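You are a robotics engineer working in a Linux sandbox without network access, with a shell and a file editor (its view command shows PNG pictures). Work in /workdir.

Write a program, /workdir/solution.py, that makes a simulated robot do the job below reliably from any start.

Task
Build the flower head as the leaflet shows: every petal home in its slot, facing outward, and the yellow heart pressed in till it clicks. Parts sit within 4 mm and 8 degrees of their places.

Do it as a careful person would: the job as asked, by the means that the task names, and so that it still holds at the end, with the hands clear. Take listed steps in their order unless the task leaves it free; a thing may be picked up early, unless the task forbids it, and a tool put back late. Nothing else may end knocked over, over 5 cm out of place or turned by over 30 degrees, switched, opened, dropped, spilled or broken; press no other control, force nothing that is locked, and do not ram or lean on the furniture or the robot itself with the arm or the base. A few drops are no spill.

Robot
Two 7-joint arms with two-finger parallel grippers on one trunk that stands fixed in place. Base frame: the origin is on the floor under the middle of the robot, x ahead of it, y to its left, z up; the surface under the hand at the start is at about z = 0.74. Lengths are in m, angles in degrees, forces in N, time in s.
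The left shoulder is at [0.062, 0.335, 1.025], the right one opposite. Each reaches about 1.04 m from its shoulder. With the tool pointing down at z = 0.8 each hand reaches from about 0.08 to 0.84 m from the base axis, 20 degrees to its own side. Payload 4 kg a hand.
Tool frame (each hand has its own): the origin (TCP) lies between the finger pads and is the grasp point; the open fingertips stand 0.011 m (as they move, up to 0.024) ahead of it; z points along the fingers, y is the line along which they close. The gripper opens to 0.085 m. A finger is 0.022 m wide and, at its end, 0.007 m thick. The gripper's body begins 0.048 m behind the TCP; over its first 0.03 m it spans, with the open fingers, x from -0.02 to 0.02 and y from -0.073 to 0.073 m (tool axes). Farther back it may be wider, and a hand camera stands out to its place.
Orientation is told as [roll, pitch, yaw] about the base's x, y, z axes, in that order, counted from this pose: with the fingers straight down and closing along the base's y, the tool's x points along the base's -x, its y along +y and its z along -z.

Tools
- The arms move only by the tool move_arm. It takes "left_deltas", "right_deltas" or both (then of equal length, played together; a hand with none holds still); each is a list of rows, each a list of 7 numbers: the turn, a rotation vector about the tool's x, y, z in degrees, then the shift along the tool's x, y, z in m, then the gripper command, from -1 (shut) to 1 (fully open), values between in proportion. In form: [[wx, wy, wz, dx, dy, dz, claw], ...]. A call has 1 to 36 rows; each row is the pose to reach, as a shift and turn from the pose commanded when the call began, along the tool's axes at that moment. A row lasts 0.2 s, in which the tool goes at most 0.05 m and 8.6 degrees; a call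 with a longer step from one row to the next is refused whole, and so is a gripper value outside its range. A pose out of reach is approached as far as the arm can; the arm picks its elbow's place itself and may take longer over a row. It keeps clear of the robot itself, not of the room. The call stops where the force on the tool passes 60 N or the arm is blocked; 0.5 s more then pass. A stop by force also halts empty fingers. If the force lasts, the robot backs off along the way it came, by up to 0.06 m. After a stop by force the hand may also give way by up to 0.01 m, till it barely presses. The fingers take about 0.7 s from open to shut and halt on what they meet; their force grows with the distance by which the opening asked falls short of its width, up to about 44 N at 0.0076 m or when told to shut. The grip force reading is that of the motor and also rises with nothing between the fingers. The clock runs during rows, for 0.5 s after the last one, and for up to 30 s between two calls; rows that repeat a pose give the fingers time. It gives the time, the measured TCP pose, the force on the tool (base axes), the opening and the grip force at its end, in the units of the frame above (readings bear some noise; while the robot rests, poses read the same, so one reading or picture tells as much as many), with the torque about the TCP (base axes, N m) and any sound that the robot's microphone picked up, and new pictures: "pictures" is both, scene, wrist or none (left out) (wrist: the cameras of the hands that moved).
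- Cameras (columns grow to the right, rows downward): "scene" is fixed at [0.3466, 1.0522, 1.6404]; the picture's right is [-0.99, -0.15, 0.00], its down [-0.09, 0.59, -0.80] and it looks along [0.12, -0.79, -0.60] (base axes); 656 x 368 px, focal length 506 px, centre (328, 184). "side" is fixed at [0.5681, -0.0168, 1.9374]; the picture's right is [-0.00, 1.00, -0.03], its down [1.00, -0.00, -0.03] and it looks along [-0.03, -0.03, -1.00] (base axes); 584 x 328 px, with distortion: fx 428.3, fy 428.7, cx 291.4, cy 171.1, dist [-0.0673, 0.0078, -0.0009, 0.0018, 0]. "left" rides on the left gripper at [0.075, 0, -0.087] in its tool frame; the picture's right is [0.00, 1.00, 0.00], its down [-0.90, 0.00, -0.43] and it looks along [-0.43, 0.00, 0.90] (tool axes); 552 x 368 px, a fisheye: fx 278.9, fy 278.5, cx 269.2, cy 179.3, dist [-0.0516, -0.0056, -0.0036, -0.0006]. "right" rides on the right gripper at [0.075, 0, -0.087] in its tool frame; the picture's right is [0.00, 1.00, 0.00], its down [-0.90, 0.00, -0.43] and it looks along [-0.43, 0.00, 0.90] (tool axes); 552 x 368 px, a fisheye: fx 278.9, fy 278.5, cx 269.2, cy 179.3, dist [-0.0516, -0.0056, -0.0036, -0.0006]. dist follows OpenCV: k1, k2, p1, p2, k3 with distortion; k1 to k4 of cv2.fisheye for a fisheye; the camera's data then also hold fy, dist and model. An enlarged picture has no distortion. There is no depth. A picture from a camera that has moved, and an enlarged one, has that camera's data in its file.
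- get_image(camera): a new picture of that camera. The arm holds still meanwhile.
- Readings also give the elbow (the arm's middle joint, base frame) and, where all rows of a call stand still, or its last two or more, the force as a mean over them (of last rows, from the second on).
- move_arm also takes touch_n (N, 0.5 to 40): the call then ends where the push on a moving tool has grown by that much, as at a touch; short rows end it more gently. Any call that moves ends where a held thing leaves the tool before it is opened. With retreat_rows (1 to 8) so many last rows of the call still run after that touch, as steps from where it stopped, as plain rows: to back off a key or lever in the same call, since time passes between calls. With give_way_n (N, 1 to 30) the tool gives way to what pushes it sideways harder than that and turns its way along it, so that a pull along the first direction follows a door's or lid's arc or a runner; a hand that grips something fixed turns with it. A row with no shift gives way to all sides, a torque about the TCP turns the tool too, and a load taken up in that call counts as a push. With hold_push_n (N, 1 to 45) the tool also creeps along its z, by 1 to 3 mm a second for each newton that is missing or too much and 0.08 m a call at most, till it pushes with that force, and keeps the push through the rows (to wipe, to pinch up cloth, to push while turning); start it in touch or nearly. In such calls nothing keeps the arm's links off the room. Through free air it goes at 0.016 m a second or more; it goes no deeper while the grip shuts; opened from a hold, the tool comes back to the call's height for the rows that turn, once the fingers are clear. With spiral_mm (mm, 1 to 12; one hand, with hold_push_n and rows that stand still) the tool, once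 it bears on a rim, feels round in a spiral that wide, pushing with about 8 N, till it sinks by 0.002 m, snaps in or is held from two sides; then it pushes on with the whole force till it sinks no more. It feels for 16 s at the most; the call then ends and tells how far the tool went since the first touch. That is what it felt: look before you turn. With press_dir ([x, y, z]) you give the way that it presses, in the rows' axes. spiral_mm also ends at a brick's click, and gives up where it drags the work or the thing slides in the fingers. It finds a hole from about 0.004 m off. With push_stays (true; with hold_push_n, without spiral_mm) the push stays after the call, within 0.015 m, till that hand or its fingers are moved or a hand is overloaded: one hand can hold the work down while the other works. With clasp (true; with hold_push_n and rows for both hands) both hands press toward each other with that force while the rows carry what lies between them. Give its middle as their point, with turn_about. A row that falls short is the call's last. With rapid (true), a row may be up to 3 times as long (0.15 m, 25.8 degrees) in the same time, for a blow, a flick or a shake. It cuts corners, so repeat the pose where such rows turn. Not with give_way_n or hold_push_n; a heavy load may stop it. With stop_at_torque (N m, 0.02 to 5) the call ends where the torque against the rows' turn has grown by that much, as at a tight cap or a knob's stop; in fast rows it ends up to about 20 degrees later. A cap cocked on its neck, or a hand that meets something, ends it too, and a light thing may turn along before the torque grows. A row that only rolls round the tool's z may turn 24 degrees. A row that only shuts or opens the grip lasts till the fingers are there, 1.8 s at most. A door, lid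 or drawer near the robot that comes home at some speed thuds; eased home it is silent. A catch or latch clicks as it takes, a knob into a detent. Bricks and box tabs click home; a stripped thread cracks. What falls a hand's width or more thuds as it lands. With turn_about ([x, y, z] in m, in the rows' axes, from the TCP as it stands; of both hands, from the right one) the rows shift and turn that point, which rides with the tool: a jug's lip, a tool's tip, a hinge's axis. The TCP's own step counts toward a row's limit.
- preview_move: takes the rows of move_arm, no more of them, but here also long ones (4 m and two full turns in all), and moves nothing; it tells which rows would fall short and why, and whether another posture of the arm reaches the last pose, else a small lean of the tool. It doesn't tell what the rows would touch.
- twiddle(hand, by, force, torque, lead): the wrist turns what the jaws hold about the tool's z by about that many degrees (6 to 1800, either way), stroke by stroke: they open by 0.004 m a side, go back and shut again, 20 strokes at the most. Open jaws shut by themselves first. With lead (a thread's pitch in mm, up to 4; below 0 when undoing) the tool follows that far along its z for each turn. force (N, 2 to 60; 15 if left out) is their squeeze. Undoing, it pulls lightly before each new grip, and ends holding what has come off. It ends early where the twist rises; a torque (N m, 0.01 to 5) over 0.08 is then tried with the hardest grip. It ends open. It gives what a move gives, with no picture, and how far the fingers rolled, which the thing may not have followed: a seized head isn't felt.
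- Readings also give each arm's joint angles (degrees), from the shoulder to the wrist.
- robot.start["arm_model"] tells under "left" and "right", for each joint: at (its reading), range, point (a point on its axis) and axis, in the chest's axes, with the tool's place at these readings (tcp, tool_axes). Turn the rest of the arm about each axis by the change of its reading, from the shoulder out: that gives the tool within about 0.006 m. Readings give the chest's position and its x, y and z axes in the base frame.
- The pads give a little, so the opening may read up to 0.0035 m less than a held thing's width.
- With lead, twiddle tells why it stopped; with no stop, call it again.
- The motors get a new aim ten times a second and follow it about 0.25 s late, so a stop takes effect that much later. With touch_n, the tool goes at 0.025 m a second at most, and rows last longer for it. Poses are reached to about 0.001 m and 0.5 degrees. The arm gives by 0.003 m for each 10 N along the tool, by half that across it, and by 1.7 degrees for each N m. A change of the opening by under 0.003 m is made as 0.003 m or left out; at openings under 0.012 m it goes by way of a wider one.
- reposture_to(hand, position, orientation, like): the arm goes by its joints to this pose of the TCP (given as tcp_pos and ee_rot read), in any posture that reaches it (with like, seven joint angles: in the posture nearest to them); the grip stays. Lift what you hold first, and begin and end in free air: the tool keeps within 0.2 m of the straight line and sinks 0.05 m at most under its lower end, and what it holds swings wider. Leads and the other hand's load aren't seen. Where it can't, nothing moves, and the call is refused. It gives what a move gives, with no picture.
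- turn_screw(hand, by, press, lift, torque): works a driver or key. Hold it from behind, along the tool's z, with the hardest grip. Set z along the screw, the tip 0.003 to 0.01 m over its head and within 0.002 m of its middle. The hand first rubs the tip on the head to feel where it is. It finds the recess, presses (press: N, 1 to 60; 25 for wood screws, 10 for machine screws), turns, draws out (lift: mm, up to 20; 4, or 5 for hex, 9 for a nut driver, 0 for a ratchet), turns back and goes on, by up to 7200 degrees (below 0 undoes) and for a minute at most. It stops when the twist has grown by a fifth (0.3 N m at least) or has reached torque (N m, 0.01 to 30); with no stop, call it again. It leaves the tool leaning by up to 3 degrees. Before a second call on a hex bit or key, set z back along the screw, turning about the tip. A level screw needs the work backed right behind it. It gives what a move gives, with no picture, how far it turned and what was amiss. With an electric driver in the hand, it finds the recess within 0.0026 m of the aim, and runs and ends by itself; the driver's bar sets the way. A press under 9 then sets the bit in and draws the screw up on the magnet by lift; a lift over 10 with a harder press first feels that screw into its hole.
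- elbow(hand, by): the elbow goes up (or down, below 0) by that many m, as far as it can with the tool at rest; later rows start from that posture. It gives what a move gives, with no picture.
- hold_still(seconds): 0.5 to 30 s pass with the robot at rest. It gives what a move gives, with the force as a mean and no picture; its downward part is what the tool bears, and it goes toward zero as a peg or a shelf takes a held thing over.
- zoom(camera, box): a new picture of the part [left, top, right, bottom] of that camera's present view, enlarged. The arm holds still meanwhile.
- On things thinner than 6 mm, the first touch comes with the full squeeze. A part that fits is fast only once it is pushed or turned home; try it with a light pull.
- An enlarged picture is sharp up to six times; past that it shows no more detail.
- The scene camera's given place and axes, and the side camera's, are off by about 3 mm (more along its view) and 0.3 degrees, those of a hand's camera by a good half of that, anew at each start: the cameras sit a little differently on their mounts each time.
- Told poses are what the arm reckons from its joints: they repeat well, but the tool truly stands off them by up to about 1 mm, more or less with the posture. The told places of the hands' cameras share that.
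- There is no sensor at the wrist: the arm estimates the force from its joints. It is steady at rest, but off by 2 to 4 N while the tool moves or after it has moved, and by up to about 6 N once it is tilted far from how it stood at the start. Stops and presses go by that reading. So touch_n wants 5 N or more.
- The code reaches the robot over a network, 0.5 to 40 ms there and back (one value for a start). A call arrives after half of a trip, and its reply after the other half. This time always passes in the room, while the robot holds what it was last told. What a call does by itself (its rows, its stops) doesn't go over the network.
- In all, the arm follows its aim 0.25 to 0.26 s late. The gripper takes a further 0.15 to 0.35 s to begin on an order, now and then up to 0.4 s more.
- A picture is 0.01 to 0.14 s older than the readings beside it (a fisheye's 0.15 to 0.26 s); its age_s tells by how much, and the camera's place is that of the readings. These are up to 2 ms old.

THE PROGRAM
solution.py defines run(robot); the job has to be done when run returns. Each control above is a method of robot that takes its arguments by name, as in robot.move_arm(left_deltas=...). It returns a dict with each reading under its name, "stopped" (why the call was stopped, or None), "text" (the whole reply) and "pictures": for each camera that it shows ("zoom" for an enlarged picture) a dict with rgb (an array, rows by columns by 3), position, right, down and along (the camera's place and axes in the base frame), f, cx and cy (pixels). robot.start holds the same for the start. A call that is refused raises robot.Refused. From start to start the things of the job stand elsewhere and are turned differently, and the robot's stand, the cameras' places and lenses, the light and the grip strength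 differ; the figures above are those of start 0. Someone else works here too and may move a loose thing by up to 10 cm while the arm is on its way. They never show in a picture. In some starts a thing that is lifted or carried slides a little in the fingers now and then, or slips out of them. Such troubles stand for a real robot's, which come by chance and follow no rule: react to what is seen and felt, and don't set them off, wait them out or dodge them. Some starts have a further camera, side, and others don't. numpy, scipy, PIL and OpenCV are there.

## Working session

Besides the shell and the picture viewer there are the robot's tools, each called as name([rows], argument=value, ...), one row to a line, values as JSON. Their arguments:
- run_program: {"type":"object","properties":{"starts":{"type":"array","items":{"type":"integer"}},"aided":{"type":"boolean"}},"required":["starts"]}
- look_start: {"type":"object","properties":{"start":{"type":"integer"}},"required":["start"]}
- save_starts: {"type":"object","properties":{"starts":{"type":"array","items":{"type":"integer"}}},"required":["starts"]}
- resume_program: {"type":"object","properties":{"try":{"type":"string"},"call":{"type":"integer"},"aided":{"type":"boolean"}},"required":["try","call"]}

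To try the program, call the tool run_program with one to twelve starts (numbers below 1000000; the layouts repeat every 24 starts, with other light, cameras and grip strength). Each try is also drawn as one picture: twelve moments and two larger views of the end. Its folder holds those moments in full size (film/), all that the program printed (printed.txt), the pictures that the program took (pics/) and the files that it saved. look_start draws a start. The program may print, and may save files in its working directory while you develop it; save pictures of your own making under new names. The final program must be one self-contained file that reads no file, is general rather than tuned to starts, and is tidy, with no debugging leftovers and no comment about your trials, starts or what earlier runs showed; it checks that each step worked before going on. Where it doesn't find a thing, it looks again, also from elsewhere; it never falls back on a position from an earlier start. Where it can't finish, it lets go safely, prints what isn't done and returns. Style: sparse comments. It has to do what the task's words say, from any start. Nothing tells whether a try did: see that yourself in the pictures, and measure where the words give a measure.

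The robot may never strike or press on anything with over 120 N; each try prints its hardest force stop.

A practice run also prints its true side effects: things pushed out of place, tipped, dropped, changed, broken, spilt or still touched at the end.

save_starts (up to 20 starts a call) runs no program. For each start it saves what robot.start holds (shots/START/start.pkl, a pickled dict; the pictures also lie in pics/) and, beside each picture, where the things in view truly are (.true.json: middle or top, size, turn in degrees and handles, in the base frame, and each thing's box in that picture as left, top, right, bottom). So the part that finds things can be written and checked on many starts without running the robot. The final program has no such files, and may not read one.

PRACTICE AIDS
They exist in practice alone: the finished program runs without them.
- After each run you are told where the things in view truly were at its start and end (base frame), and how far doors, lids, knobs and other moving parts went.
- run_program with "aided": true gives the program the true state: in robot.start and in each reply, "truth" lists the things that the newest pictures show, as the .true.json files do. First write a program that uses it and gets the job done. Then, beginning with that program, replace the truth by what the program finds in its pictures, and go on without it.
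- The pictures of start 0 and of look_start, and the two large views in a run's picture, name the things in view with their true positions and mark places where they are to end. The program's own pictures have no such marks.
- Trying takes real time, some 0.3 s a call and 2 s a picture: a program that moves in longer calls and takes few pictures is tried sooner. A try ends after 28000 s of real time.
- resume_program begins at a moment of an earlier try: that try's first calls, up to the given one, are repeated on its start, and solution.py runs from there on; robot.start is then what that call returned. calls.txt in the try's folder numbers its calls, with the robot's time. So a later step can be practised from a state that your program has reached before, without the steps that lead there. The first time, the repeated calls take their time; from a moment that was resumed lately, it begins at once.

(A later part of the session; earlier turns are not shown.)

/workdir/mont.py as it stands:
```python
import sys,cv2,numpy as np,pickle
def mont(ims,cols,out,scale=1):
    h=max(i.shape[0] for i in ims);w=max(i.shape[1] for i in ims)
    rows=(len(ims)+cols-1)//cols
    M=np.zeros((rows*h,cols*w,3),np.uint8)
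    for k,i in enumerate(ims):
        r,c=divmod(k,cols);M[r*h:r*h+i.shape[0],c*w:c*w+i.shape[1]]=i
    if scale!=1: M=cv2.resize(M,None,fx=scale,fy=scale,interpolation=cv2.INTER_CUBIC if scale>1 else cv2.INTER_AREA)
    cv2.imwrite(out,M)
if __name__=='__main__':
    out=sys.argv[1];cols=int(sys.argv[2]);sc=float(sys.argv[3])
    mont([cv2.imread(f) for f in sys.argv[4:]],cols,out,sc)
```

```bash
cd /workdir; cat > lib0.py <<'E'
import numpy as np, cv2, pickle, time
from scipy.spatial.transform import Rotation as Rot
R0=np.diag([-1.,1,-1])
def rpy2R(r): return Rot.from_euler('xyz',r,degrees=True).as_matrix()@R0
def R2rpy(R): return Rot.from_matrix(R@R0.T).as_euler('xyz',degrees=True)
class B:
    def __init__(s,robot):
        s.r=robot; s.last=robot.start; s.g={'left':1,'right':1}; s.n=0
    def pose(s,h): return np.array(s.last[h+'_tcp_pos']),rpy2R(s.last[h+'_ee_rot'])
    def go(s,h,p,R,g=None,step=0.04,astep=8,**kw):
        if g is not None: s.g[h]=g
        p0,Ra=s.pose(h)
        d=Ra.T@(np.array(p)-p0); w=Rot.from_matrix(Ra.T@R).as_rotvec(degrees=True)
        n=int(max(1,np.ceil(np.linalg.norm(d)/step),np.ceil(np.linalg.norm(w)/astep)))
        rows=[[*(w*k/n),*(d*k/n),s.g[h]] for k in range(1,min(n,36)+1)]
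        s.last=s.r.move_arm(**{h+'_deltas':[[float(x) for x in r] for r in rows]},**kw)
        if s.last['stopped']: print('STOP',s.last['stopped'])
        if n>36: s.go(h,p,R,g,step,astep,**kw)
        return s.last
    def save(s,name,pic):
        pickle.dump(pic,open(name+'.pkl','wb')); cv2.imwrite(name+'.png',pic['rgb'][...,::-1])
    def img(s,c,name):
        r=s.r.get_image(camera=c); s.save(name,r['pictures'][c]); return r
    def zoom(s,c,box,name):
        r=s.r.zoom(camera=c,box=[float(x) for x in box]); s.save(name,r['pictures']['zoom']); return r
def proj(c,P):
    d=np.atleast_2d(P)-c['position']; x=d@c['right'];y=d@c['down'];z=d@c['along']
    if c.get('model')=='fisheye':
        r=np.hypot(x,y);th=np.arctan2(r,z);k=c['dist'];t=th*(1+k[0]*th**2+k[1]*th**4+k[2]*th**6+k[3]*th**8)
        return np.c_[c['cx']+c['f']*t*x/np.maximum(r,1e-9),c['cy']+c['fy']*t*y/np.maximum(r,1e-9)]
    x=x/z;y=y/z
    if 'dist' in c:
        k=c['dist'];r2=x*x+y*y;q=1+k[0]*r2+k[1]*r2*r2+k[4]*r2**3
        x,y=x*q+2*k[2]*x*y+k[3]*(r2+2*x*x),y*q+k[2]*(r2+2*y*y)+2*k[3]*x*y
    return np.c_[c['cx']+c['f']*x,c['cy']+c.get('fy',c['f'])*y]
def camR(along,downhint):
    a=np.array(along,float);a/=np.linalg.norm(a)
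    d=np.array(downhint,float);d-=a*(d@a);d/=np.linalg.norm(d)
    r=np.cross(d,a)
    C=np.array([[0,1,0],[-0.9032,0,-0.4293],[-0.4293,0,0.9032]]).T
    return np.c_[r,d,a]@C.T
def campose(target,along,dist,downhint):
    R=camR(along,downhint);a=np.array(along,float);a/=np.linalg.norm(a)
    return np.array(target)-a*dist-R@np.array([0.075,0,-0.087]),R
E
cat > solution.py <<'E'
import sys; sys.path.insert(0,'/workdir')
from lib0 import *
def run(robot):
    b=B(robot)
    print(robot.start.get('truth'))
    def look(h,t,al,dist,dh,name,ws=(180,)):
        p,R=campose(t,al,dist,dh)
        print(name,p,R2rpy(R))
        b.go(h,p,R)
        r=b.img(h,name); print(r['text']); print([ (t['name'],t['centre'],t['yaw'],t['tilt']) for t in r.get('truth',[])])
        u=proj(r['pictures'][h],np.array(t))[0]
        for w in ws:
            z=b.zoom(h,[u[0]-w/2,u[1]-w/3,u[0]+w/2,u[1]+w/3],name+f'_z{w}')
            print({k:v for k,v in z['pictures']['zoom'].items() if k!='rgb'},z['pictures']['zoom']['rgb'].shape)
    look('left',[0.85,0.0,0.85],[1,0,-1.0],0.38,[1,0,1],'leaf',(300,))
    for i,(u,v) in enumerate([(u,v) for v in (140,215) for u in (190,250,310,360)]):
        b.zoom('left',[u-45,v-45,u+45,v+45],f'leaf{i}')
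    look('left',[0.575,-0.05,0.83],[0,0,-1],0.22,[1,0,0],'hub',(200,))
    look('left',[0.575,-0.05,0.80],[1,0,-1],0.26,[1,0,1],'hubs',(200,))
    look('left',[0.56,0.11,0.76],[0,0,-1],0.22,[1,0,0],'heart',(100,))
    look('left',[0.44,0.24,0.77],[1,0,-1],0.22,[1,0,1],'large',(150,))
E
```

```text
(no output)
```

run_program(starts=[0], aided=true)

```text
start 0: the program crashed; ended at 4 s after 14 calls; force stops 0; side effects: none; picture: runs/002_start0/film.png
truly, at the start (base frame, m): flower hub middle [0.575, -0.05, 0.792], turned -90.0 degrees; large flower petal middle [0.441, 0.33, 0.774], turned -90.0 degrees; large flower petal middle [0.554, 0.33, 0.774], turned -90.0 degrees; large flower petal middle [0.723, 0.351, 0.749], turned -87.0 degrees; large flower petal middle [0.441, 0.236, 0.774], turned -90.0 degrees; large flower petal middle [0.554, 0.236, 0.774], turned -90.0 degrees; large flower petal middle [0.667, 0.236, 0.774], turned -90.0 degrees; large flower petal middle [0.668, 0.142, 0.774], turned -90.0 degrees; medium flower petal middle [0.58, -0.261, 0.783], turned -90.0 degrees; medium flower petal middle [0.58, -0.35, 0.783], turned -90.0 degrees; medium flower petal middle [0.58, -0.439, 0.783], turned -90.0 degrees; medium flower petal middle [0.68, -0.261, 0.783], turned -90.0 degrees; medium flower petal middle [0.68, -0.35, 0.783], turned -90.0 degrees; medium flower petal middle [0.68, -0.439, 0.783], turned -90.0 degrees; small flower petal middle [0.404, -0.045, 0.749], turned -163.0 degrees; small flower petal middle [0.493, -0.343, 0.79], turned -90.0 degrees
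truly, at the end (base frame, m): flower hub middle [0.575, -0.05, 0.792], turned -90.0 degrees; large flower petal middle [0.441, 0.33, 0.774], turned -90.0 degrees; large flower petal middle [0.554, 0.33, 0.774], turned -90.0 degrees; large flower petal middle [0.723, 0.351, 0.749], turned -87.0 degrees; large flower petal middle [0.441, 0.236, 0.774], turned -90.0 degrees; large flower petal middle [0.554, 0.236, 0.774], turned -90.0 degrees; large flower petal middle [0.667, 0.236, 0.774], turned -90.0 degrees; large flower petal middle [0.668, 0.142, 0.774], turned -90.0 degrees; medium flower petal middle [0.58, -0.261, 0.783], turned -90.0 degrees; medium flower petal middle [0.58, -0.35, 0.783], turned -90.0 degrees; medium flower petal middle [0.58, -0.439, 0.783], turned -90.0 degrees; medium flower petal middle [0.68, -0.261, 0.783], turned -90.0 degrees; medium flower petal middle [0.68, -0.35, 0.783], turned -90.0 degrees; medium flower petal middle [0.68, -0.439, 0.783], turned -90.0 degrees; small flower petal middle [0.404, -0.045, 0.749], turned -163.0 degrees; small flower petal middle [0.493, -0.343, 0.79], turned -90.0 degrees
 0.783], -90.0, 3), ('medium flower petal', [0.68, -0.261, 0.783], -90.0, 3), ('medium flower petal', [0.68, -0.35, 0.783], -90.0, 3), ('medium flower petal', [0.68, -0.439, 0.783], -90.0, 3), ('small flower petal', [0.404, -0.045, 0.749], -163.0, 65), ('small flower petal', [0.493, -0.343, 0.79], -90.0, 3)]
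{'position': array([ 5.8090e-01, -6.0000e-04,  1.1194e+00]), 'right': array([-0.001 ,  1.    ,  0.0036]), 'down': array([ 0.7106, -0.0019,  0.7036]), 'along': array([ 0.7036,  0.0033, -0.7106]), 'f': 424.4, 'cx': 277.5, 'cy': 272.7, 'age_s': 0.22} (552, 552, 3)
hub [ 0.6053909 -0.05       0.9392241] [ 0.         25.42220873  0.        ]
taken
[('flower hub', [0.575, -0.05, 0.792], -90.0, 0), ('large flower petal', [0.441, 0.33, 0.774], -90.0, 3), ('large flower petal', [0.554, 0.33, 0.774], -90.0, 3), ('large flower petal', [0.723, 0.351, 0.749], -87.0, 25), ('large flower petal', [0.441, 0.236, 0.774], -90.0, 3), ('large flower petal', [0.554, 0.236, 0.774], -90.0, 3), ('large flower petal', [0.667, 0.236, 0.774], -90.0, 3), ('large flower petal', [0.668, 0.142, 0.774], -90.0, 3), ('medium flower petal', [0.58, -0.261, 0.783], -90.0, 3), ('medium flower petal', [0.58, -0.35, 0.783], -90.0, 3), ('medium flower petal', [0.58, -0.439, 0.783], -90.0, 3), ('medium flower petal', [0.68, -0.261, 0.783], -90.0, 3), ('medium flower petal', [0.68, -0.35, 0.783], -90.0, 3), ('medium flower petal', [0.68, -0.439, 0.783], -90.0, 3), ('small flower petal', [0.404, -0.045, 0.749], -163.0, 65), ('small flower petal', [0.493, -0.343, 0.79], -90.0, 3)]
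Traceback (most recent call last):
  File "solution.py", line 18, in run
    look('left',[0.575,-0.05,0.83],[0,0,-1],0.22,[1,0,0],'hub',(200,))
    ~~~~^^^^^^^^^^^^^^^^^^^^^^^^^^^^^^^^^^^^^^^^^^^^^^^^^^^^^^^^^^^^^^
  File "solution.py", line 13, in look
    z=b.zoom(h,[u[0]-w/2,u[1]-w/3,u[0]+w/2,u[1]+w/3],name+f'_z{w}')
  File "/workdir/lib0.py", line 25, in zoom
    r=s.r.zoom(camera=c,box=[float(x) for x in box]); s.save(name,r['pictures']['zoom']); return r
Refused: -23.745110663721917 is not a number from 0 to 368
```

```bash
cd /workdir/runs/002_start0; ls -R | head -60; cat calls.txt | cut -c1-600; grep -v "^\[" printed.txt | cut -c1-400
```

```text
.:
calls.txt
film
film.png
hub.pkl
hub.png
leaf.pkl
leaf.png
leaf0.pkl
leaf0.png
leaf1.pkl
leaf1.png
leaf2.pkl
leaf2.png
leaf3.pkl
leaf3.png
leaf4.pkl
leaf4.png
leaf5.pkl
leaf5.png
leaf6.pkl
leaf6.png
leaf7.pkl
leaf7.png
leaf_z300.pkl
leaf_z300.png
pics
printed.txt
solution.py

./film:
00_0s.png
01_0s.png
02_0s.png
03_0s.png
04_0s.png
05_0s.png
06_4s.png
07_4s.png
08_4s.png
09_4s.png
10_4s.png
11_4s.png

./pics:
000_left.json
000_left.png
000_right.json
000_right.png
000_scene.json
000_scene.png
000_side.json
000_side.png
002_left.json
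002_left.png
003_zoom.json
003_zoom.png
004_zoom.json
004_zoom.png
005_zoom.json
1 1.8 s move_arm
2 1.8 s get_image
3 1.8 s zoom
4 1.9 s zoom
5 1.9 s zoom
6 1.9 s zoom
7 2.0 s zoom
8 2.0 s zoom
9 2.1 s zoom
10 2.1 s zoom
11 2.2 s zoom
12 3.8 s move_arm
13 3.8 s get_image
leaf [0.68111942 0.         1.0618598 ] [  0.         -19.57779127   0.        ]
taken
{'position': array([ 5.8090e-01, -6.0000e-04,  1.1194e+00]), 'right': array([-0.001 ,  1.    ,  0.0036]), 'down': array([ 0.7106, -0.0019,  0.7036]), 'along': array([ 0.7036,  0.0033, -0.7106]), 'f': 424.4, 'cx': 277.5, 'cy': 272.7, 'age_s': 0.22} (552, 552, 3)
hub [ 0.6053909 -0.05       0.9392241] [ 0.         25.42220873  0.        ]
taken
Traceback (most recent call last):
  File "solution.py", line 18, in run
    look('left',[0.575,-0.05,0.83],[0,0,-1],0.22,[1,0,0],'hub',(200,))
    ~~~~^^^^^^^^^^^^^^^^^^^^^^^^^^^^^^^^^^^^^^^^^^^^^^^^^^^^^^^^^^^^^^
  File "solution.py", line 13, in look
    z=b.zoom(h,[u[0]-w/2,u[1]-w/3,u[0]+w/2,u[1]+w/3],name+f'_z{w}')
  File "/workdir/lib0.py", line 25, in zoom
    r=s.r.zoom(camera=c,box=[float(x) for x in box]); s.save(name,r['pictures']['zoom']); return r
Refused: -23.745110663721917 is not a number from 0 to 368
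```

View /workdir/runs/002_start0/leaf_z300.png

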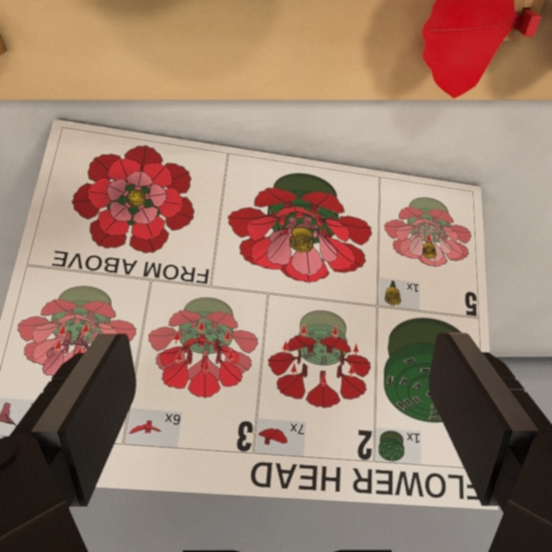

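View /workdir/runs/002_start0/hub.png

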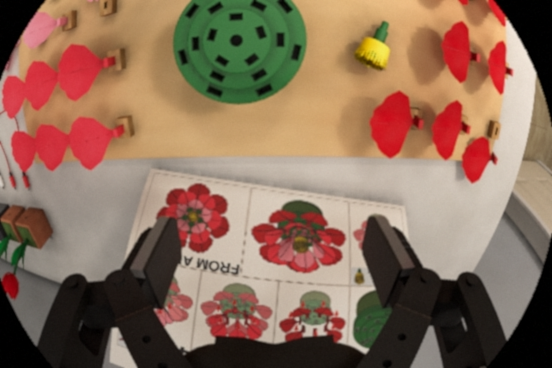

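```bash
cd /workdir/runs/002_start0; ls pics; cat pics/013_left.json pics/003_zoom.json pics/004_zoom.json; python3 - <<'E'
import cv2,sys
sys.path.insert(0,'/workdir')
from mont import mont
mont([cv2.rotate(cv2.imread(f'leaf{i}.png'),cv2.ROTATE_180) for i in range(7,-1,-1)],4,'/workdir/v/a.png',0.9)
E
```

```text
000_left.json
000_left.png
000_right.json
000_right.png
000_scene.json
000_scene.png
000_side.json
000_side.png
002_left.json
002_left.png
003_zoom.json
003_zoom.png
004_zoom.json
004_zoom.png
005_zoom.json
005_zoom.png
006_zoom.json
006_zoom.png
007_zoom.json
007_zoom.png
008_zoom.json
008_zoom.png
009_zoom.json
009_zoom.png
010_zoom.json
010_zoom.png
011_zoom.json
011_zoom.png
013_left.json
013_left.png
{"position": [0.5727, -0.0171, 1.0995], "right": [0.0029, 1.0, -0.0047], "down": [0.8738, -0.0003, 0.4863], "along": [0.4863, -0.0055, -0.8738], "f": 278.9, "cx": 269.2, "cy": 179.3, "fy": 278.5, "dist": [-0.0516, -0.0056, -0.0036, -0.0006], "model": "fisheye", "age_s": 0.211}{"position": [0.5809, -0.0006, 1.1194], "right": [-0.001, 1.0, 0.0036], "down": [0.7106, -0.0019, 0.7036], "along": [0.7036, 0.0033, -0.7106], "f": 424.4, "cx": 277.5, "cy": 272.7, "age_s": 0.22}{"position": [0.5809, -0.0006, 1.1193], "right": [-0.0009, 1.0, 0.0036], "down": [0.7103, -0.0019, 0.7039], "along": [0.7039, 0.0032, -0.7103], "f": 1449.6, "cx": 730.5, "cy": 508.2, "age_s": 0.227}
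```

View /workdir/v/a.png

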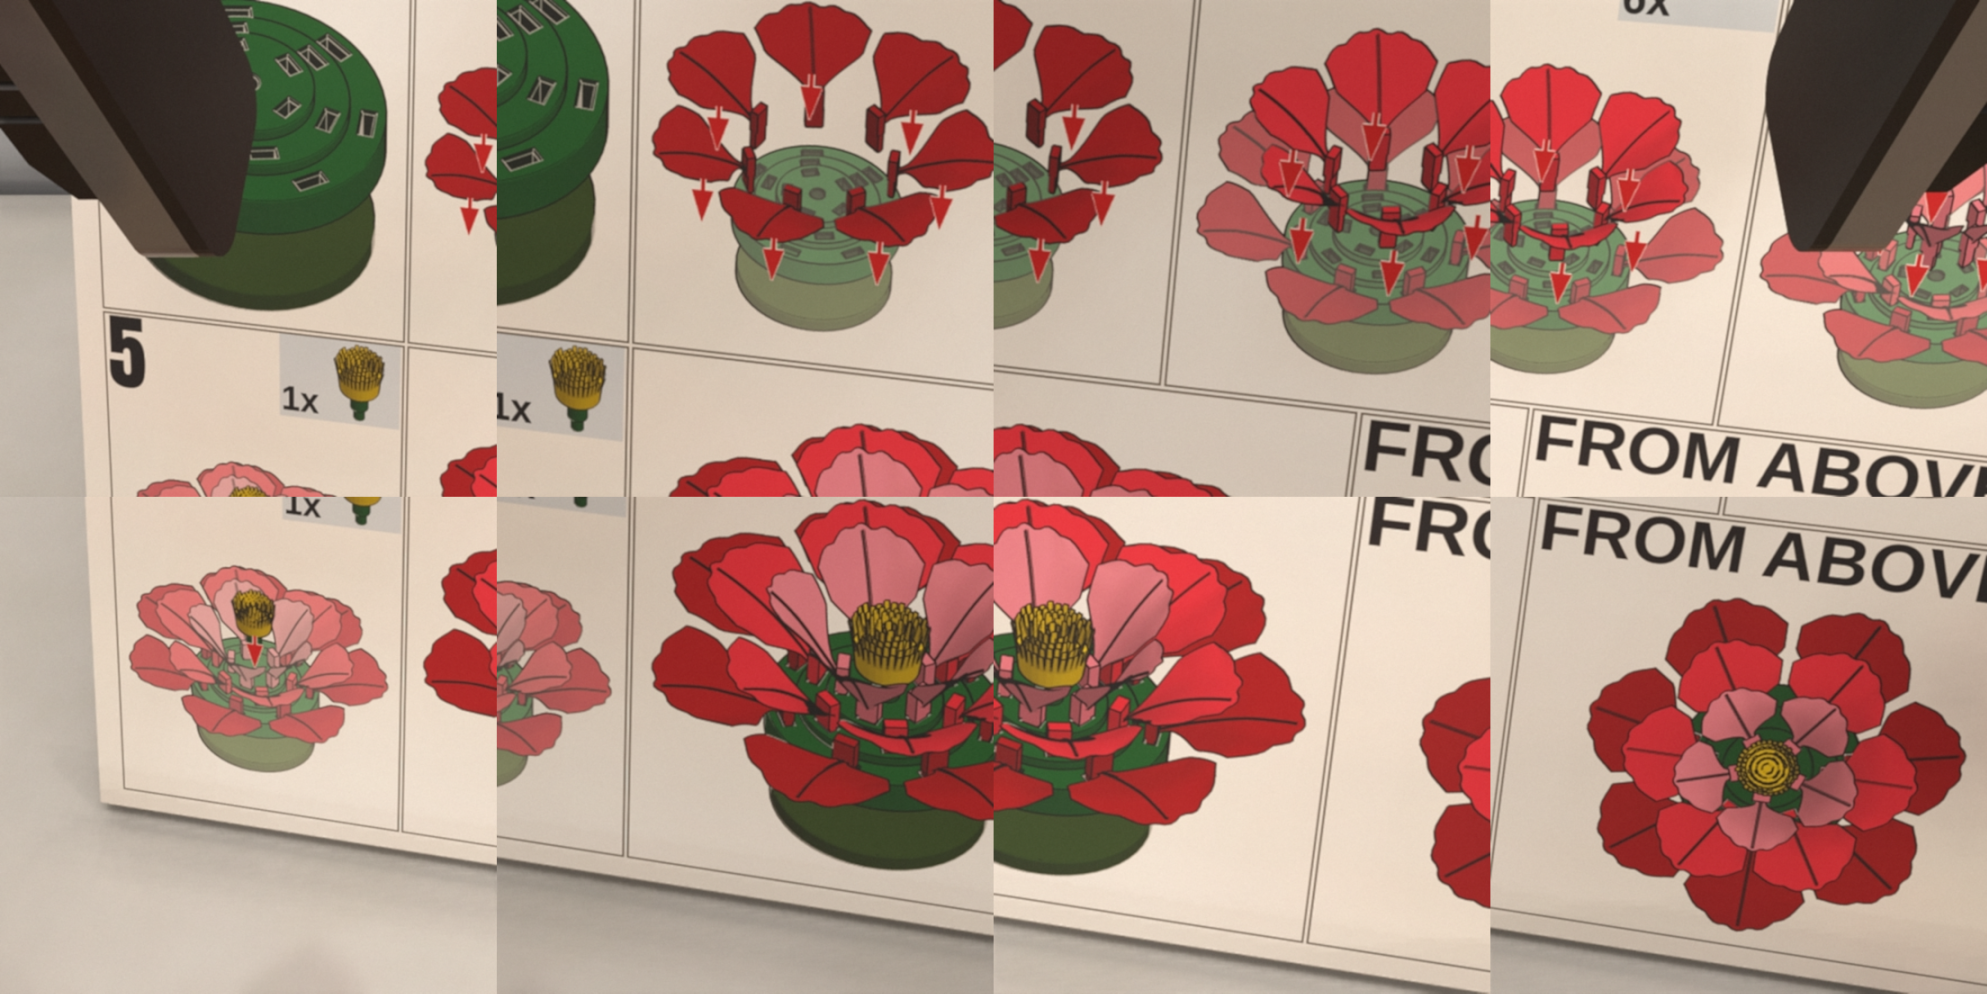

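```bash
cd /workdir; cat >> lib0.py <<'E'
def toolpose(target,rpy,dist,off=25.4):
    """tool pose with the target seen at 'off' degrees from tool z (toward the fingers)"""
    R=rpy2R(rpy); a=R@np.array([-np.sin(np.radians(off)),0,np.cos(np.radians(off))])
    return np.array(target)-a*dist-R@np.array([0.075,0,-0.087]),R
def zbox(c,P,w,h=None):
    h=h or w
    u=proj(c,np.array(P))[0]
    x=min(max(u[0]-w/2,0),552-w);y=min(max(u[1]-h/2,0),368-h)
    return [x,y,x+w,y+h]
E
cat > solution.py <<'E'
import sys; sys.path.insert(0,'/workdir')
from lib0 import *
def run(robot):
    b=B(robot)
    def look(h,t,rpy,dist,off,name,ws=(180,)):
        p,R=toolpose(t,rpy,dist,off)
        print(name,p,R2rpy(R))
        p0,Ra=b.pose(h)
        b.go(h,[p0[0],p0[1],max(p0[2],0.93)],Ra)
        b.go(h,[p[0],p[1],max(p[2],0.93)],R)
        r=b.go(h,p,R); print(r['text'])
        r=b.img(h,name)
        for w in ws:
            z=b.zoom(h,zbox(r['pictures'][h],t,w),name+f'_z{w}')
    look('left',[0.575,-0.05,0.83],[0,0,0],0.2,5,'hub',(200,90))
    look('left',[0.575,-0.05,0.80],[0,-40,0],0.27,15,'hubs',(170,))
    look('left',[0.56,0.11,0.76],[0,0,0],0.18,5,'heart',(130,))
    look('left',[0.441,0.245,0.77],[0,-10,0],0.19,20,'large',(170,))
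    look('left',[0.441,0.245,0.77],[0,-45,0],0.22,15,'large2',(150,))
    look('left',[0.441,0.35,0.77],[-40,0,0],0.19,15,'large3',(170,))
    look('left',[0.404,-0.045,0.76],[0,0,0],0.18,5,'small',(170,))
    look('left',[0.404,-0.045,0.76],[-45,0,0],0.2,15,'small2',(170,))
    look('left',[0.723,0.351,0.75],[0,-30,0],0.2,15,'loose',(170,))
    b.go('left',[0.45,0.3,1.0],R0)
    look('right',[0.493,-0.343,0.79],[0,-40,0],0.22,15,'smalls',(170,))
    look('right',[0.58,-0.261,0.783],[0,-40,0],0.22,15,'meds',(170,))
E
```

```text
(no output)
```

run_program(starts=[0])

```text
start 0: the program ran to its end; ended at 52 s after 57 calls; force stops 0; side effects: none; picture: runs/003_start0/film.png
truly, at the start (base frame, m): flower hub middle [0.575, -0.05, 0.792], turned -90.0 degrees; large flower petal middle [0.441, 0.33, 0.774], turned -90.0 degrees; large flower petal middle [0.554, 0.33, 0.774], turned -90.0 degrees; large flower petal middle [0.723, 0.351, 0.749], turned -87.0 degrees; large flower petal middle [0.441, 0.236, 0.774], turned -90.0 degrees; large flower petal middle [0.554, 0.236, 0.774], turned -90.0 degrees; large flower petal middle [0.667, 0.236, 0.774], turned -90.0 degrees; large flower petal middle [0.668, 0.142, 0.774], turned -90.0 degrees; medium flower petal middle [0.58, -0.261, 0.783], turned -90.0 degrees; medium flower petal middle [0.58, -0.35, 0.783], turned -90.0 degrees; medium flower petal middle [0.58, -0.439, 0.783], turned -90.0 degrees; medium flower petal middle [0.68, -0.261, 0.783], turned -90.0 degrees; medium flower petal middle [0.68, -0.35, 0.783], turned -90.0 degrees; medium flower petal middle [0.68, -0.439, 0.783], turned -90.0 degrees; small flower petal middle [0.404, -0.045, 0.749], turned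 -163.0 degrees; small flower petal middle [0.493, -0.343, 0.79], turned -90.0 degrees
truly, at the end (base frame, m): flower hub middle [0.575, -0.05, 0.792], turned -90.0 degrees; large flower petal middle [0.441, 0.33, 0.774], turned -90.0 degrees; large flower petal middle [0.554, 0.33, 0.774], turned -90.0 degrees; large flower petal middle [0.723, 0.351, 0.749], turned -87.0 degrees; large flower petal middle [0.441, 0.236, 0.774], turned -90.0 degrees; large flower petal middle [0.554, 0.236, 0.774], turned -90.0 degrees; large flower petal middle [0.667, 0.236, 0.774], turned -90.0 degrees; large flower petal middle [0.668, 0.142, 0.774], turned -90.0 degrees; medium flower petal middle [0.58, -0.261, 0.783], turned -90.0 degrees; medium flower petal middle [0.58, -0.35, 0.783], turned -90.0 degrees; medium flower petal middle [0.58, -0.439, 0.783], turned -90.0 degrees; medium flower petal middle [0.68, -0.261, 0.783], turned -90.0 degrees; medium flower petal middle [0.68, -0.35, 0.783], turned -90.0 degrees; medium flower petal middle [0.68, -0.439, 0.783], turned -90.0 degrees; small flower petal middle [0.404, -0.045, 0.749], turned -163.0 degrees; small flower petal middle [0.493, -0.343, 0.79], turned -90.0 degrees
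e_rot: [-0.2, -29.9, -0.1]
left_ft_force: [0.5, 0.7, 0.0]
left_torque: [-0.14, 0.17, 0.23]
left_grip_width: 0.0851
left_gripper_force: 0.0
left_joint angles: [135.2, -70.9, 96.7, 100.4, 98.3, 63.6, 118.8]
left_elbow: [0.3491, 0.5999, 1.1689]
right_tcp_pos: [0.4171, -0.3485, 1.0745]
right_ee_rot: [0.0, 0.0, 0.0]
right_ft_force: [0.8, -0.2, 1.2]
right_torque: [0.14, 0.12, 0.05]
right_grip_width: 0.0851
right_gripper_force: 0.0
right_joint angles: [116.3, -38.9, 75.8, 95.7, 37.7, 94.4, 139.0]
right_elbow: [0.184, -0.5581, 1.3559]
left joints allow a turn about the tool's z of: [50.0, -300.0]
chest position: [0.0001, -0.0001, 1.0247]
chest axes: [[1.0, 0.0, 0.0], [0.0, 1.0, 0.0], [0.0, 0.0, 1.0]]
smalls [ 0.42616241 -0.343       0.89775002] [  0. -40.   0.]
time_s: 48.3
left_tcp_pos: [0.45, 0.2999, 0.9998]
left_ee_rot: [0.0, -0.3, 0.1]
left_ft_force: [-1.3, 1.2, 0.2]
left_torque: [-0.22, -0.01, 0.07]
left_grip_width: 0.0851
left_gripper_force: 0.1
left_joint angles: [131.5, -51.7, 77.8, 101.0, 50.4, 92.4, 122.3]
left_elbow: [0.284, 0.5669, 1.2909]
right_tcp_pos: [0.4257, -0.3435, 0.9444]
right_ee_rot: [0.0, -35.5, 0.1]
right_ft_force: [-1.6, 1.2, 2.4]
right_torque: [0.02, -0.02, -0.11]
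right_grip_width: 0.0851
right_gripper_force: 0.2
right_joint angles: [96.3, -31.7, 74.5, 144.7, 87.0, 38.2, 94.2]
right_elbow: [0.0942, -0.543, 1.3858]
right hand out of reach, approached as far as the arm can: row 1 (row 1: joint 4 at its end (1 is at the shoulder); short by 0.023 m and 2.0 degrees)
right joints allow a turn about the tool's z of: [360.0, -80.0]
chest position: [0.0001, -0.0001, 1.0247]
chest axes: [[1.0, 0.0, 0.0], [0.0, 1.0, 0.0], [0.0, 0.0, 1.0]]
meds [ 0.51316241 -0.261       0.89075002] [  0. -40.   0.]
time_s: 51.9
left_tcp_pos: [0.4501, 0.2999, 0.9998]
left_ee_rot: [0.0, -0.3, 0.1]
left_ft_force: [-0.7, 0.5, 1.0]
left_torque: [-0.1, 0.05, 0.15]
left_grip_width: 0.0851
left_gripper_force: 0.0
left_joint angles: [131.5, -51.7, 77.8, 101.0, 50.4, 92.4, 122.3]
left_elbow: [0.284, 0.5669, 1.2909]
right_tcp_pos: [0.5146, -0.2616, 0.8912]
right_ee_rot: [0.3, -40.2, -0.3]
right_ft_force: [-1.0, 1.0, 2.3]
right_torque: [-0.04, 0.12, -0.14]
right_grip_width: 0.0851
right_gripper_force: 0.1
right_joint angles: [141.7, -42.1, 107.1, 139.3, 115.0, 53.5, 62.5]
right_elbow: [0.2859, -0.4919, 1.3409]
right joints allow a turn about the tool's z of: [260.0, -150.0]
chest position: [0.0001, -0.0001, 1.0247]
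chest axes: [[1.0, 0.0, 0.0], [0.0, 1.0, 0.0], [0.0, 0.0, 1.0]]
```

```bash
cd /workdir/runs/003_start0; python3 ../../mont.py ../../v/a.png 3 1 hub_z200.png hub_z90.png hubs_z170.png heart_z130.png large_z170.png large2_z150.png;  python3 ../../mont.py ../../v/b.png 3 1 large3_z170.png small_z170.png small2_z170.png loose_z170.png smalls_z170.png meds_z170.png
```

```text
(no output)
```

View /workdir/v/a.png

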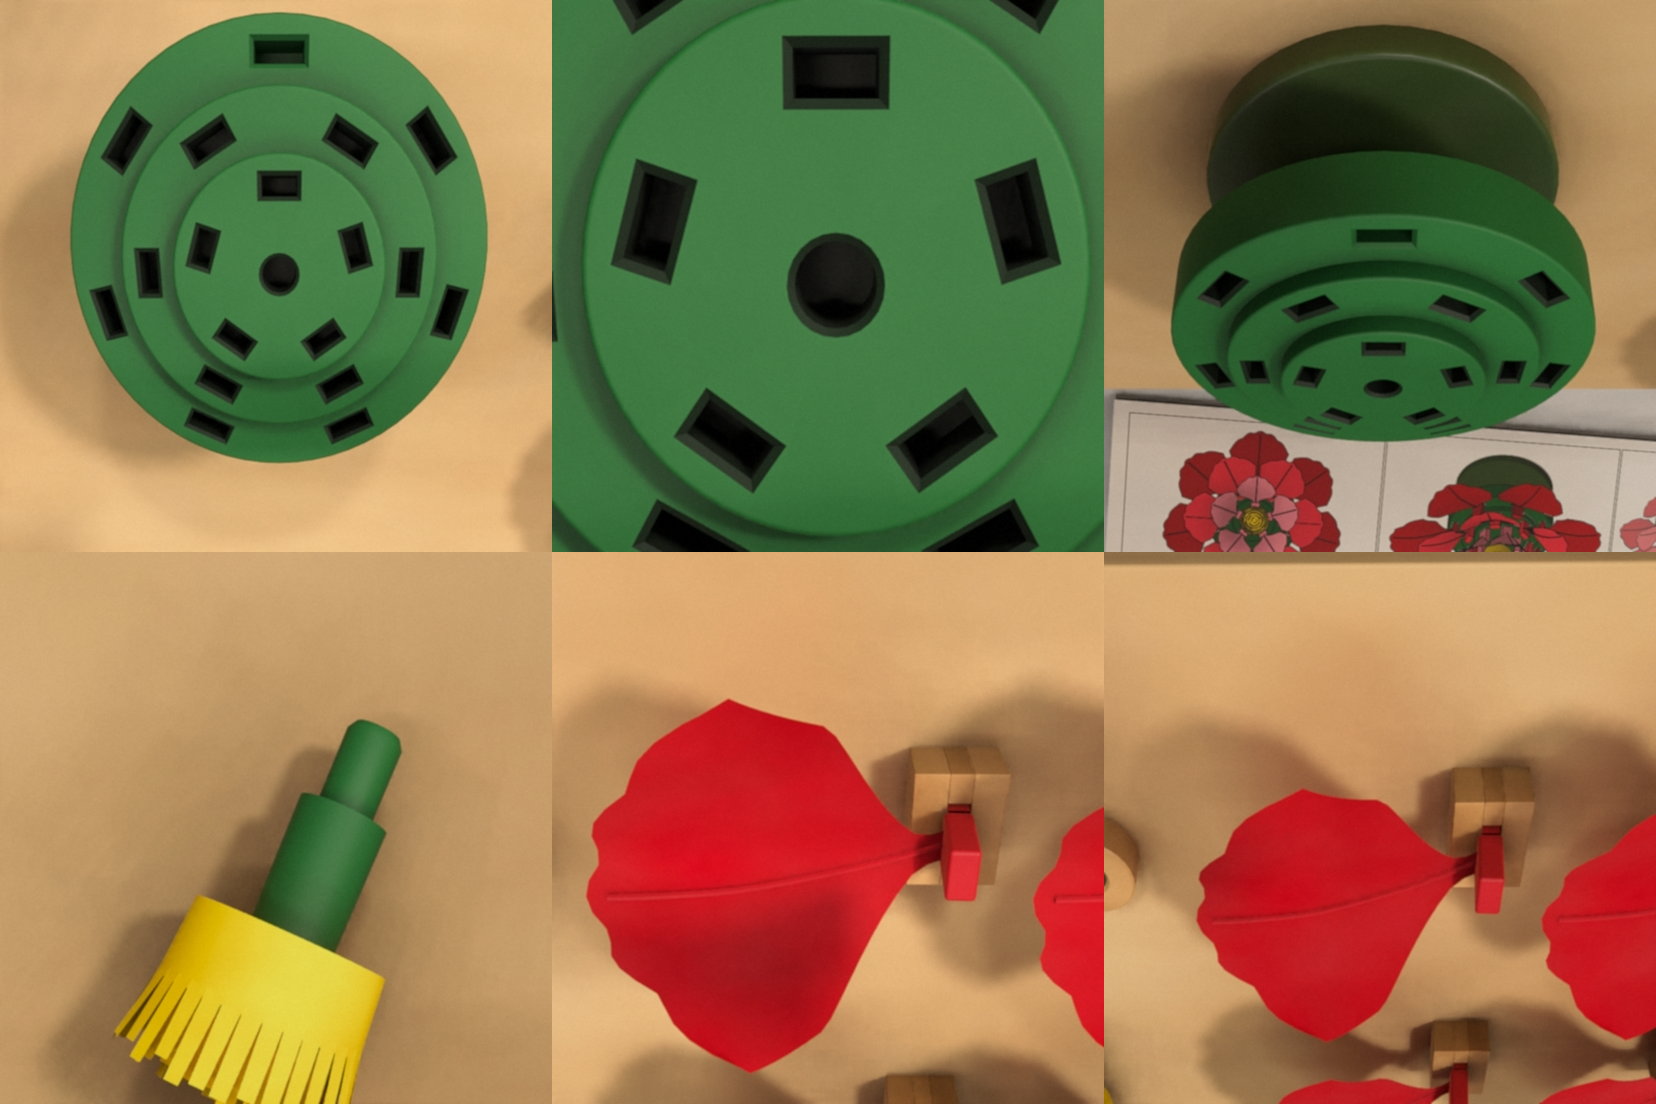

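View /workdir/v/b.png

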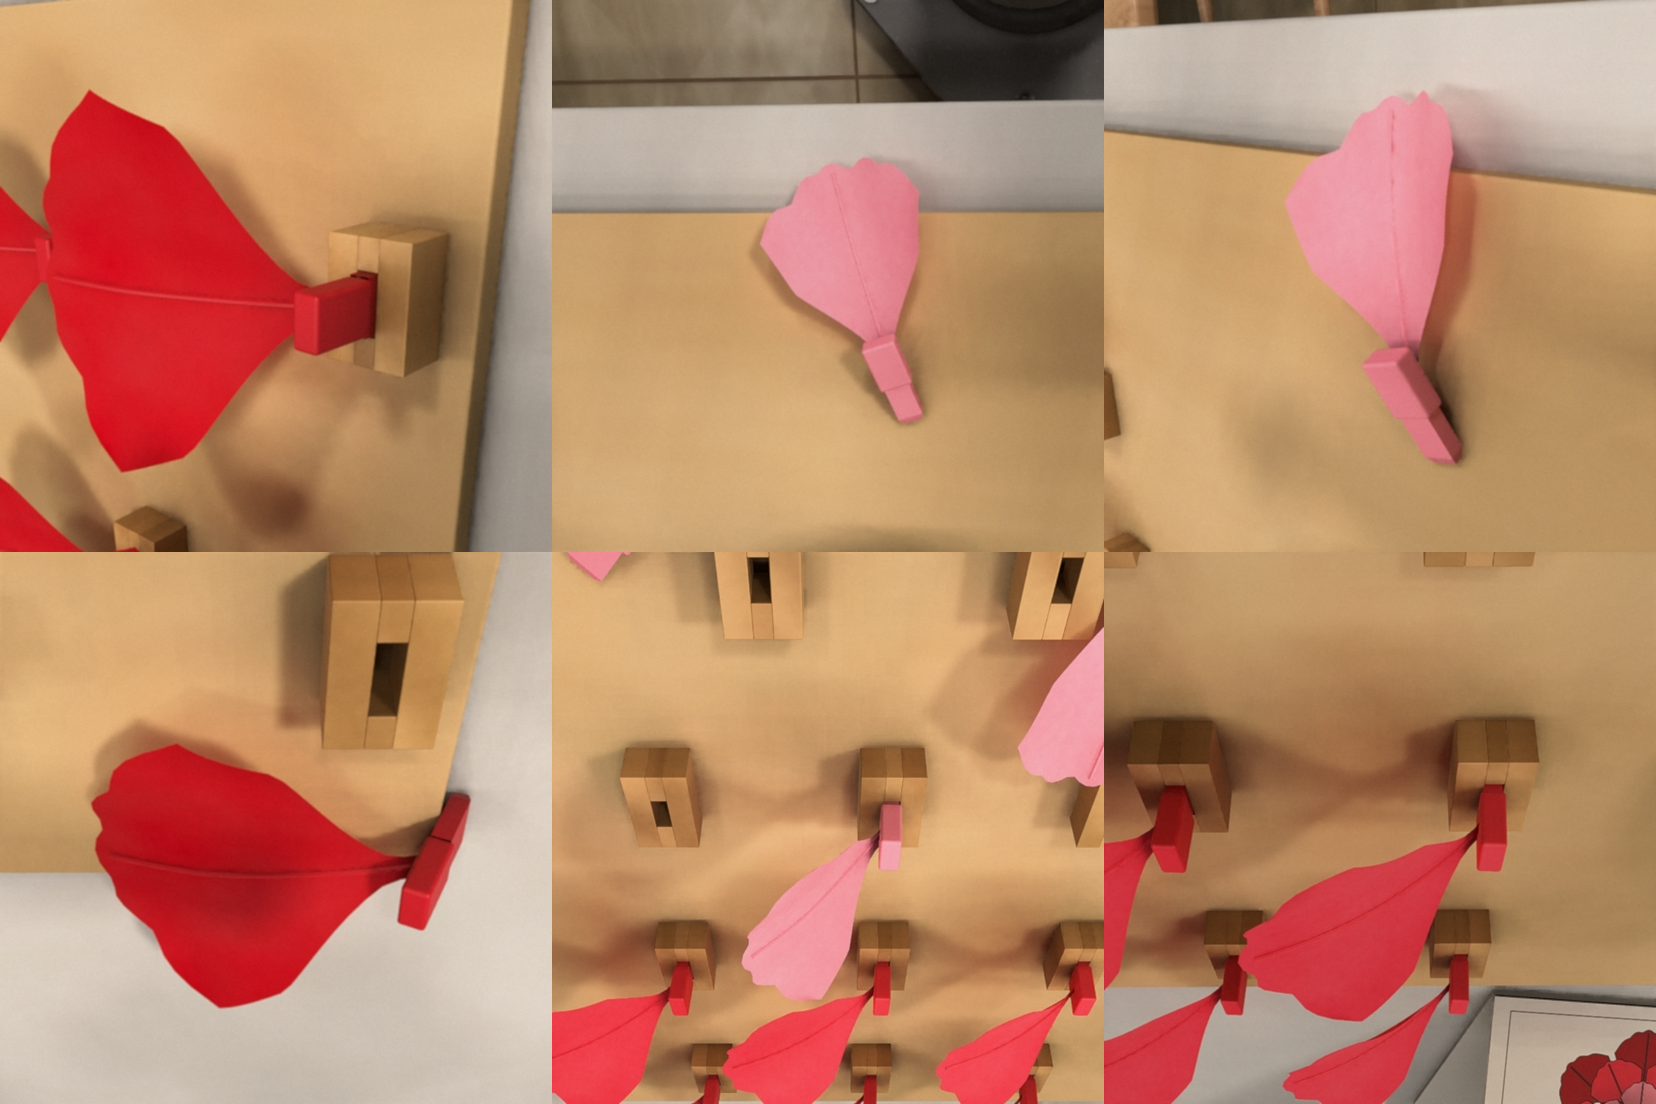

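```bash
cd /workdir/runs/003_start0; grep -v "chest\|torque\|grip" printed.txt | grep -v "^right_.*" | cut -c1-250 | head -90; cat /workdir/runs/003_start0/calls.txt | head -20
```

```text
hub [ 0.63256885 -0.05        0.94223894] [0. 0. 0.]
time_s: 4.1
left_tcp_pos: [0.6327, -0.0501, 0.9417]
left_ee_rot: [0.0, 0.0, 0.0]
left_ft_force: [-0.8, 1.9, -0.4]
left_joint angles: [31.0, 63.8, -16.3, 20.0, 14.8, 96.9, 143.4]
left_elbow: [0.3862, 0.1409, 1.212]
left joints allow a turn about the tool's z of: [30.0, -320.0]
hubs [ 0.4672048  -0.05        0.93642884] [  0. -40.   0.]
time_s: 8.1
left_tcp_pos: [0.4679, -0.0505, 0.936]
left_ee_rot: [-0.1, -39.9, 0.1]
left_ft_force: [-1.9, 0.8, -0.3]
left_joint angles: [78.2, 30.6, 24.9, 104.9, 42.7, 31.8, 87.1]
left_elbow: [0.11, 0.1188, 1.385]
left joints allow a turn about the tool's z of: [100.0, -140.0]
heart [0.61931197 0.11       0.85231505] [0. 0. 0.]
time_s: 11.9
left_tcp_pos: [0.6194, 0.1106, 0.8527]
left_ee_rot: [0.2, -0.2, 0.4]
left_ft_force: [-1.1, 0.6, -0.4]
left_joint angles: [12.1, 50.9, -19.9, 66.4, 17.2, 65.3, 147.4]
left_elbow: [0.3789, 0.2669, 1.2921]
left joints allow a turn about the tool's z of: [40.0, -360.0]
large [0.43496797 0.245      0.86189017] [  0. -10.   0.]
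time_s: 15.7
left_tcp_pos: [0.4351, 0.2441, 0.8627]
left_ee_rot: [-0.2, -9.9, 0.4]
left_ft_force: [-1.1, 0.7, -0.1]
left_joint angles: [-0.6, 21.7, -19.4, 122.6, 20.6, 28.8, 145.3]
left_elbow: [0.2138, 0.337, 1.4167]
left joints allow a turn about the tool's z of: [80.0, -360.0]
large2 [0.36502571 0.245      0.87151472] [  0. -45.   0.]
time_s: 20.1
left_tcp_pos: [0.3869, 0.2451, 0.9305]
left_ee_rot: [0.0, -34.3, -0.3]
left_ft_force: [-0.8, 0.3, 0.6]
left_joint angles: [8.7, 0.1, -19.7, 145.5, 78.0, 15.8, 78.6]
left_elbow: [0.0591, 0.3359, 1.446]
left hand out of reach, approached as far as the arm can: row 1 (row 1: joint 4 at its end (1 is at the shoulder); short by 0.031 m and 5.0 degrees)
left joints allow a turn about the tool's z of: [90.0, -250.0]
large3 [0.46682438 0.41204566 0.84394313] [-40.   0.   0.]
time_s: 29.1
left_tcp_pos: [0.4665, 0.4112, 0.8425]
left_ee_rot: [-40.6, -0.1, -0.3]
left_ft_force: [0.3, 1.0, 0.2]
left_joint angles: [106.2, -94.4, 77.1, 97.5, 55.8, 86.1, 154.4]
left_elbow: [0.1871, 0.7311, 0.9991]
left joints allow a turn about the tool's z of: [30.0, -360.0]
small [ 0.46331197 -0.045       0.85231505] [0. 0. 0.]
time_s: 33.9
left_tcp_pos: [0.4649, 0.0097, 0.9284]
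left_ee_rot: [-5.0, 0.1, 0.3]
left_ft_force: [-1.4, 1.2, -0.1]
left_joint angles: [175.3, -60.0, 93.5, 87.4, 59.0, 83.4, 98.5]
left_elbow: [0.4212, 0.348, 1.24]
left hand out of reach, approached as far as the arm can: row 1 (row 1: joint 1 at its end (1 is at the shoulder); short by 0.03 m and 2.0 degrees)
left joints allow a turn about the tool's z of: [80.0, -270.0]
small2 [0.42723619 0.03008425 0.83508425] [-45.   0.   0.]
time_s: 37.6
left_tcp_pos: [0.4264, 0.0305, 0.8347]
left_ee_rot: [-44.8, 0.2, 0.2]
left_ft_force: [-0.3, 3.4, 1.0]
left_joint angles: [144.7, -85.7, 90.5, 122.1, 83.2, 42.5, 94.6]
left_elbow: [0.4091, 0.563, 1.0628]
left joints allow a turn about the tool's z of: [80.0, -360.0]
loose [0.69003055 0.351      0.85357715] [  0. -30.   0.]
time_s: 42.7
left_tcp_pos: [0.6891, 0.3493, 0.8536]
left_ee_rot: [-0.2, -29.9, -0.1]
left_ft_force: [0.5, 0.7, 0.0]
left_joint angles: [135.2, -70.9, 96.7, 100.4, 98.3, 63.6, 118.8]
left_elbow: [0.3491, 0.5999, 1.1689]
left joints allow a turn about the tool's z of: [50.0, -300.0]
smalls [ 0.42616241 -0.343       0.89775002] [  0. -40.   0.]
time_s: 48.3
left_tcp_pos: [0.45, 0.2999, 0.9998]
left_ee_rot: [0.0, -0.3, 0.1]
left_ft_force: [-1.3, 1.2, 0.2]
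left_joint angles: [131.5, -51.7, 77.8, 101.0, 50.4, 92.4, 122.3]
left_elbow: [0.284, 0.5669, 1.2909]
right hand out of reach, approached as far as the arm can: row 1 (row 1: joint 4 at its end (1 is at the shoulder); short by 0.023 m and 2.0 degrees)
right joints allow a turn about the tool's z of: [360.0, -80.0]
meds [ 0.51316241 -0.261       0.89075002] [  0. -40.   0.]
time_s: 51.9
left_tcp_pos: [0.4501, 0.2999, 0.9998]
left_ee_rot: [0.0, -0.3, 0.1]
left_ft_force: [-0.7, 0.5, 1.0]
left_joint angles: [131.5, -51.7, 77.8, 101.0, 50.4, 92.4, 122.3]
left_elbow: [0.284, 0.5669, 1.2909]
1 1.3 s move_arm
2 3.4 s move_arm
3 4.1 s move_arm
4 4.1 s get_image
5 4.2 s zoom
6 4.2 s zoom
7 5.0 s move_arm
8 7.4 s move_arm
9 8.1 s move_arm
10 8.1 s get_image
11 8.2 s zoom
12 8.9 s move_arm
13 11.0 s move_arm
14 11.9 s move_arm
15 11.9 s get_image
16 12.0 s zoom
17 13.1 s move_arm
18 14.8 s move_arm
19 15.7 s move_arm
20 15.8 s get_image
```

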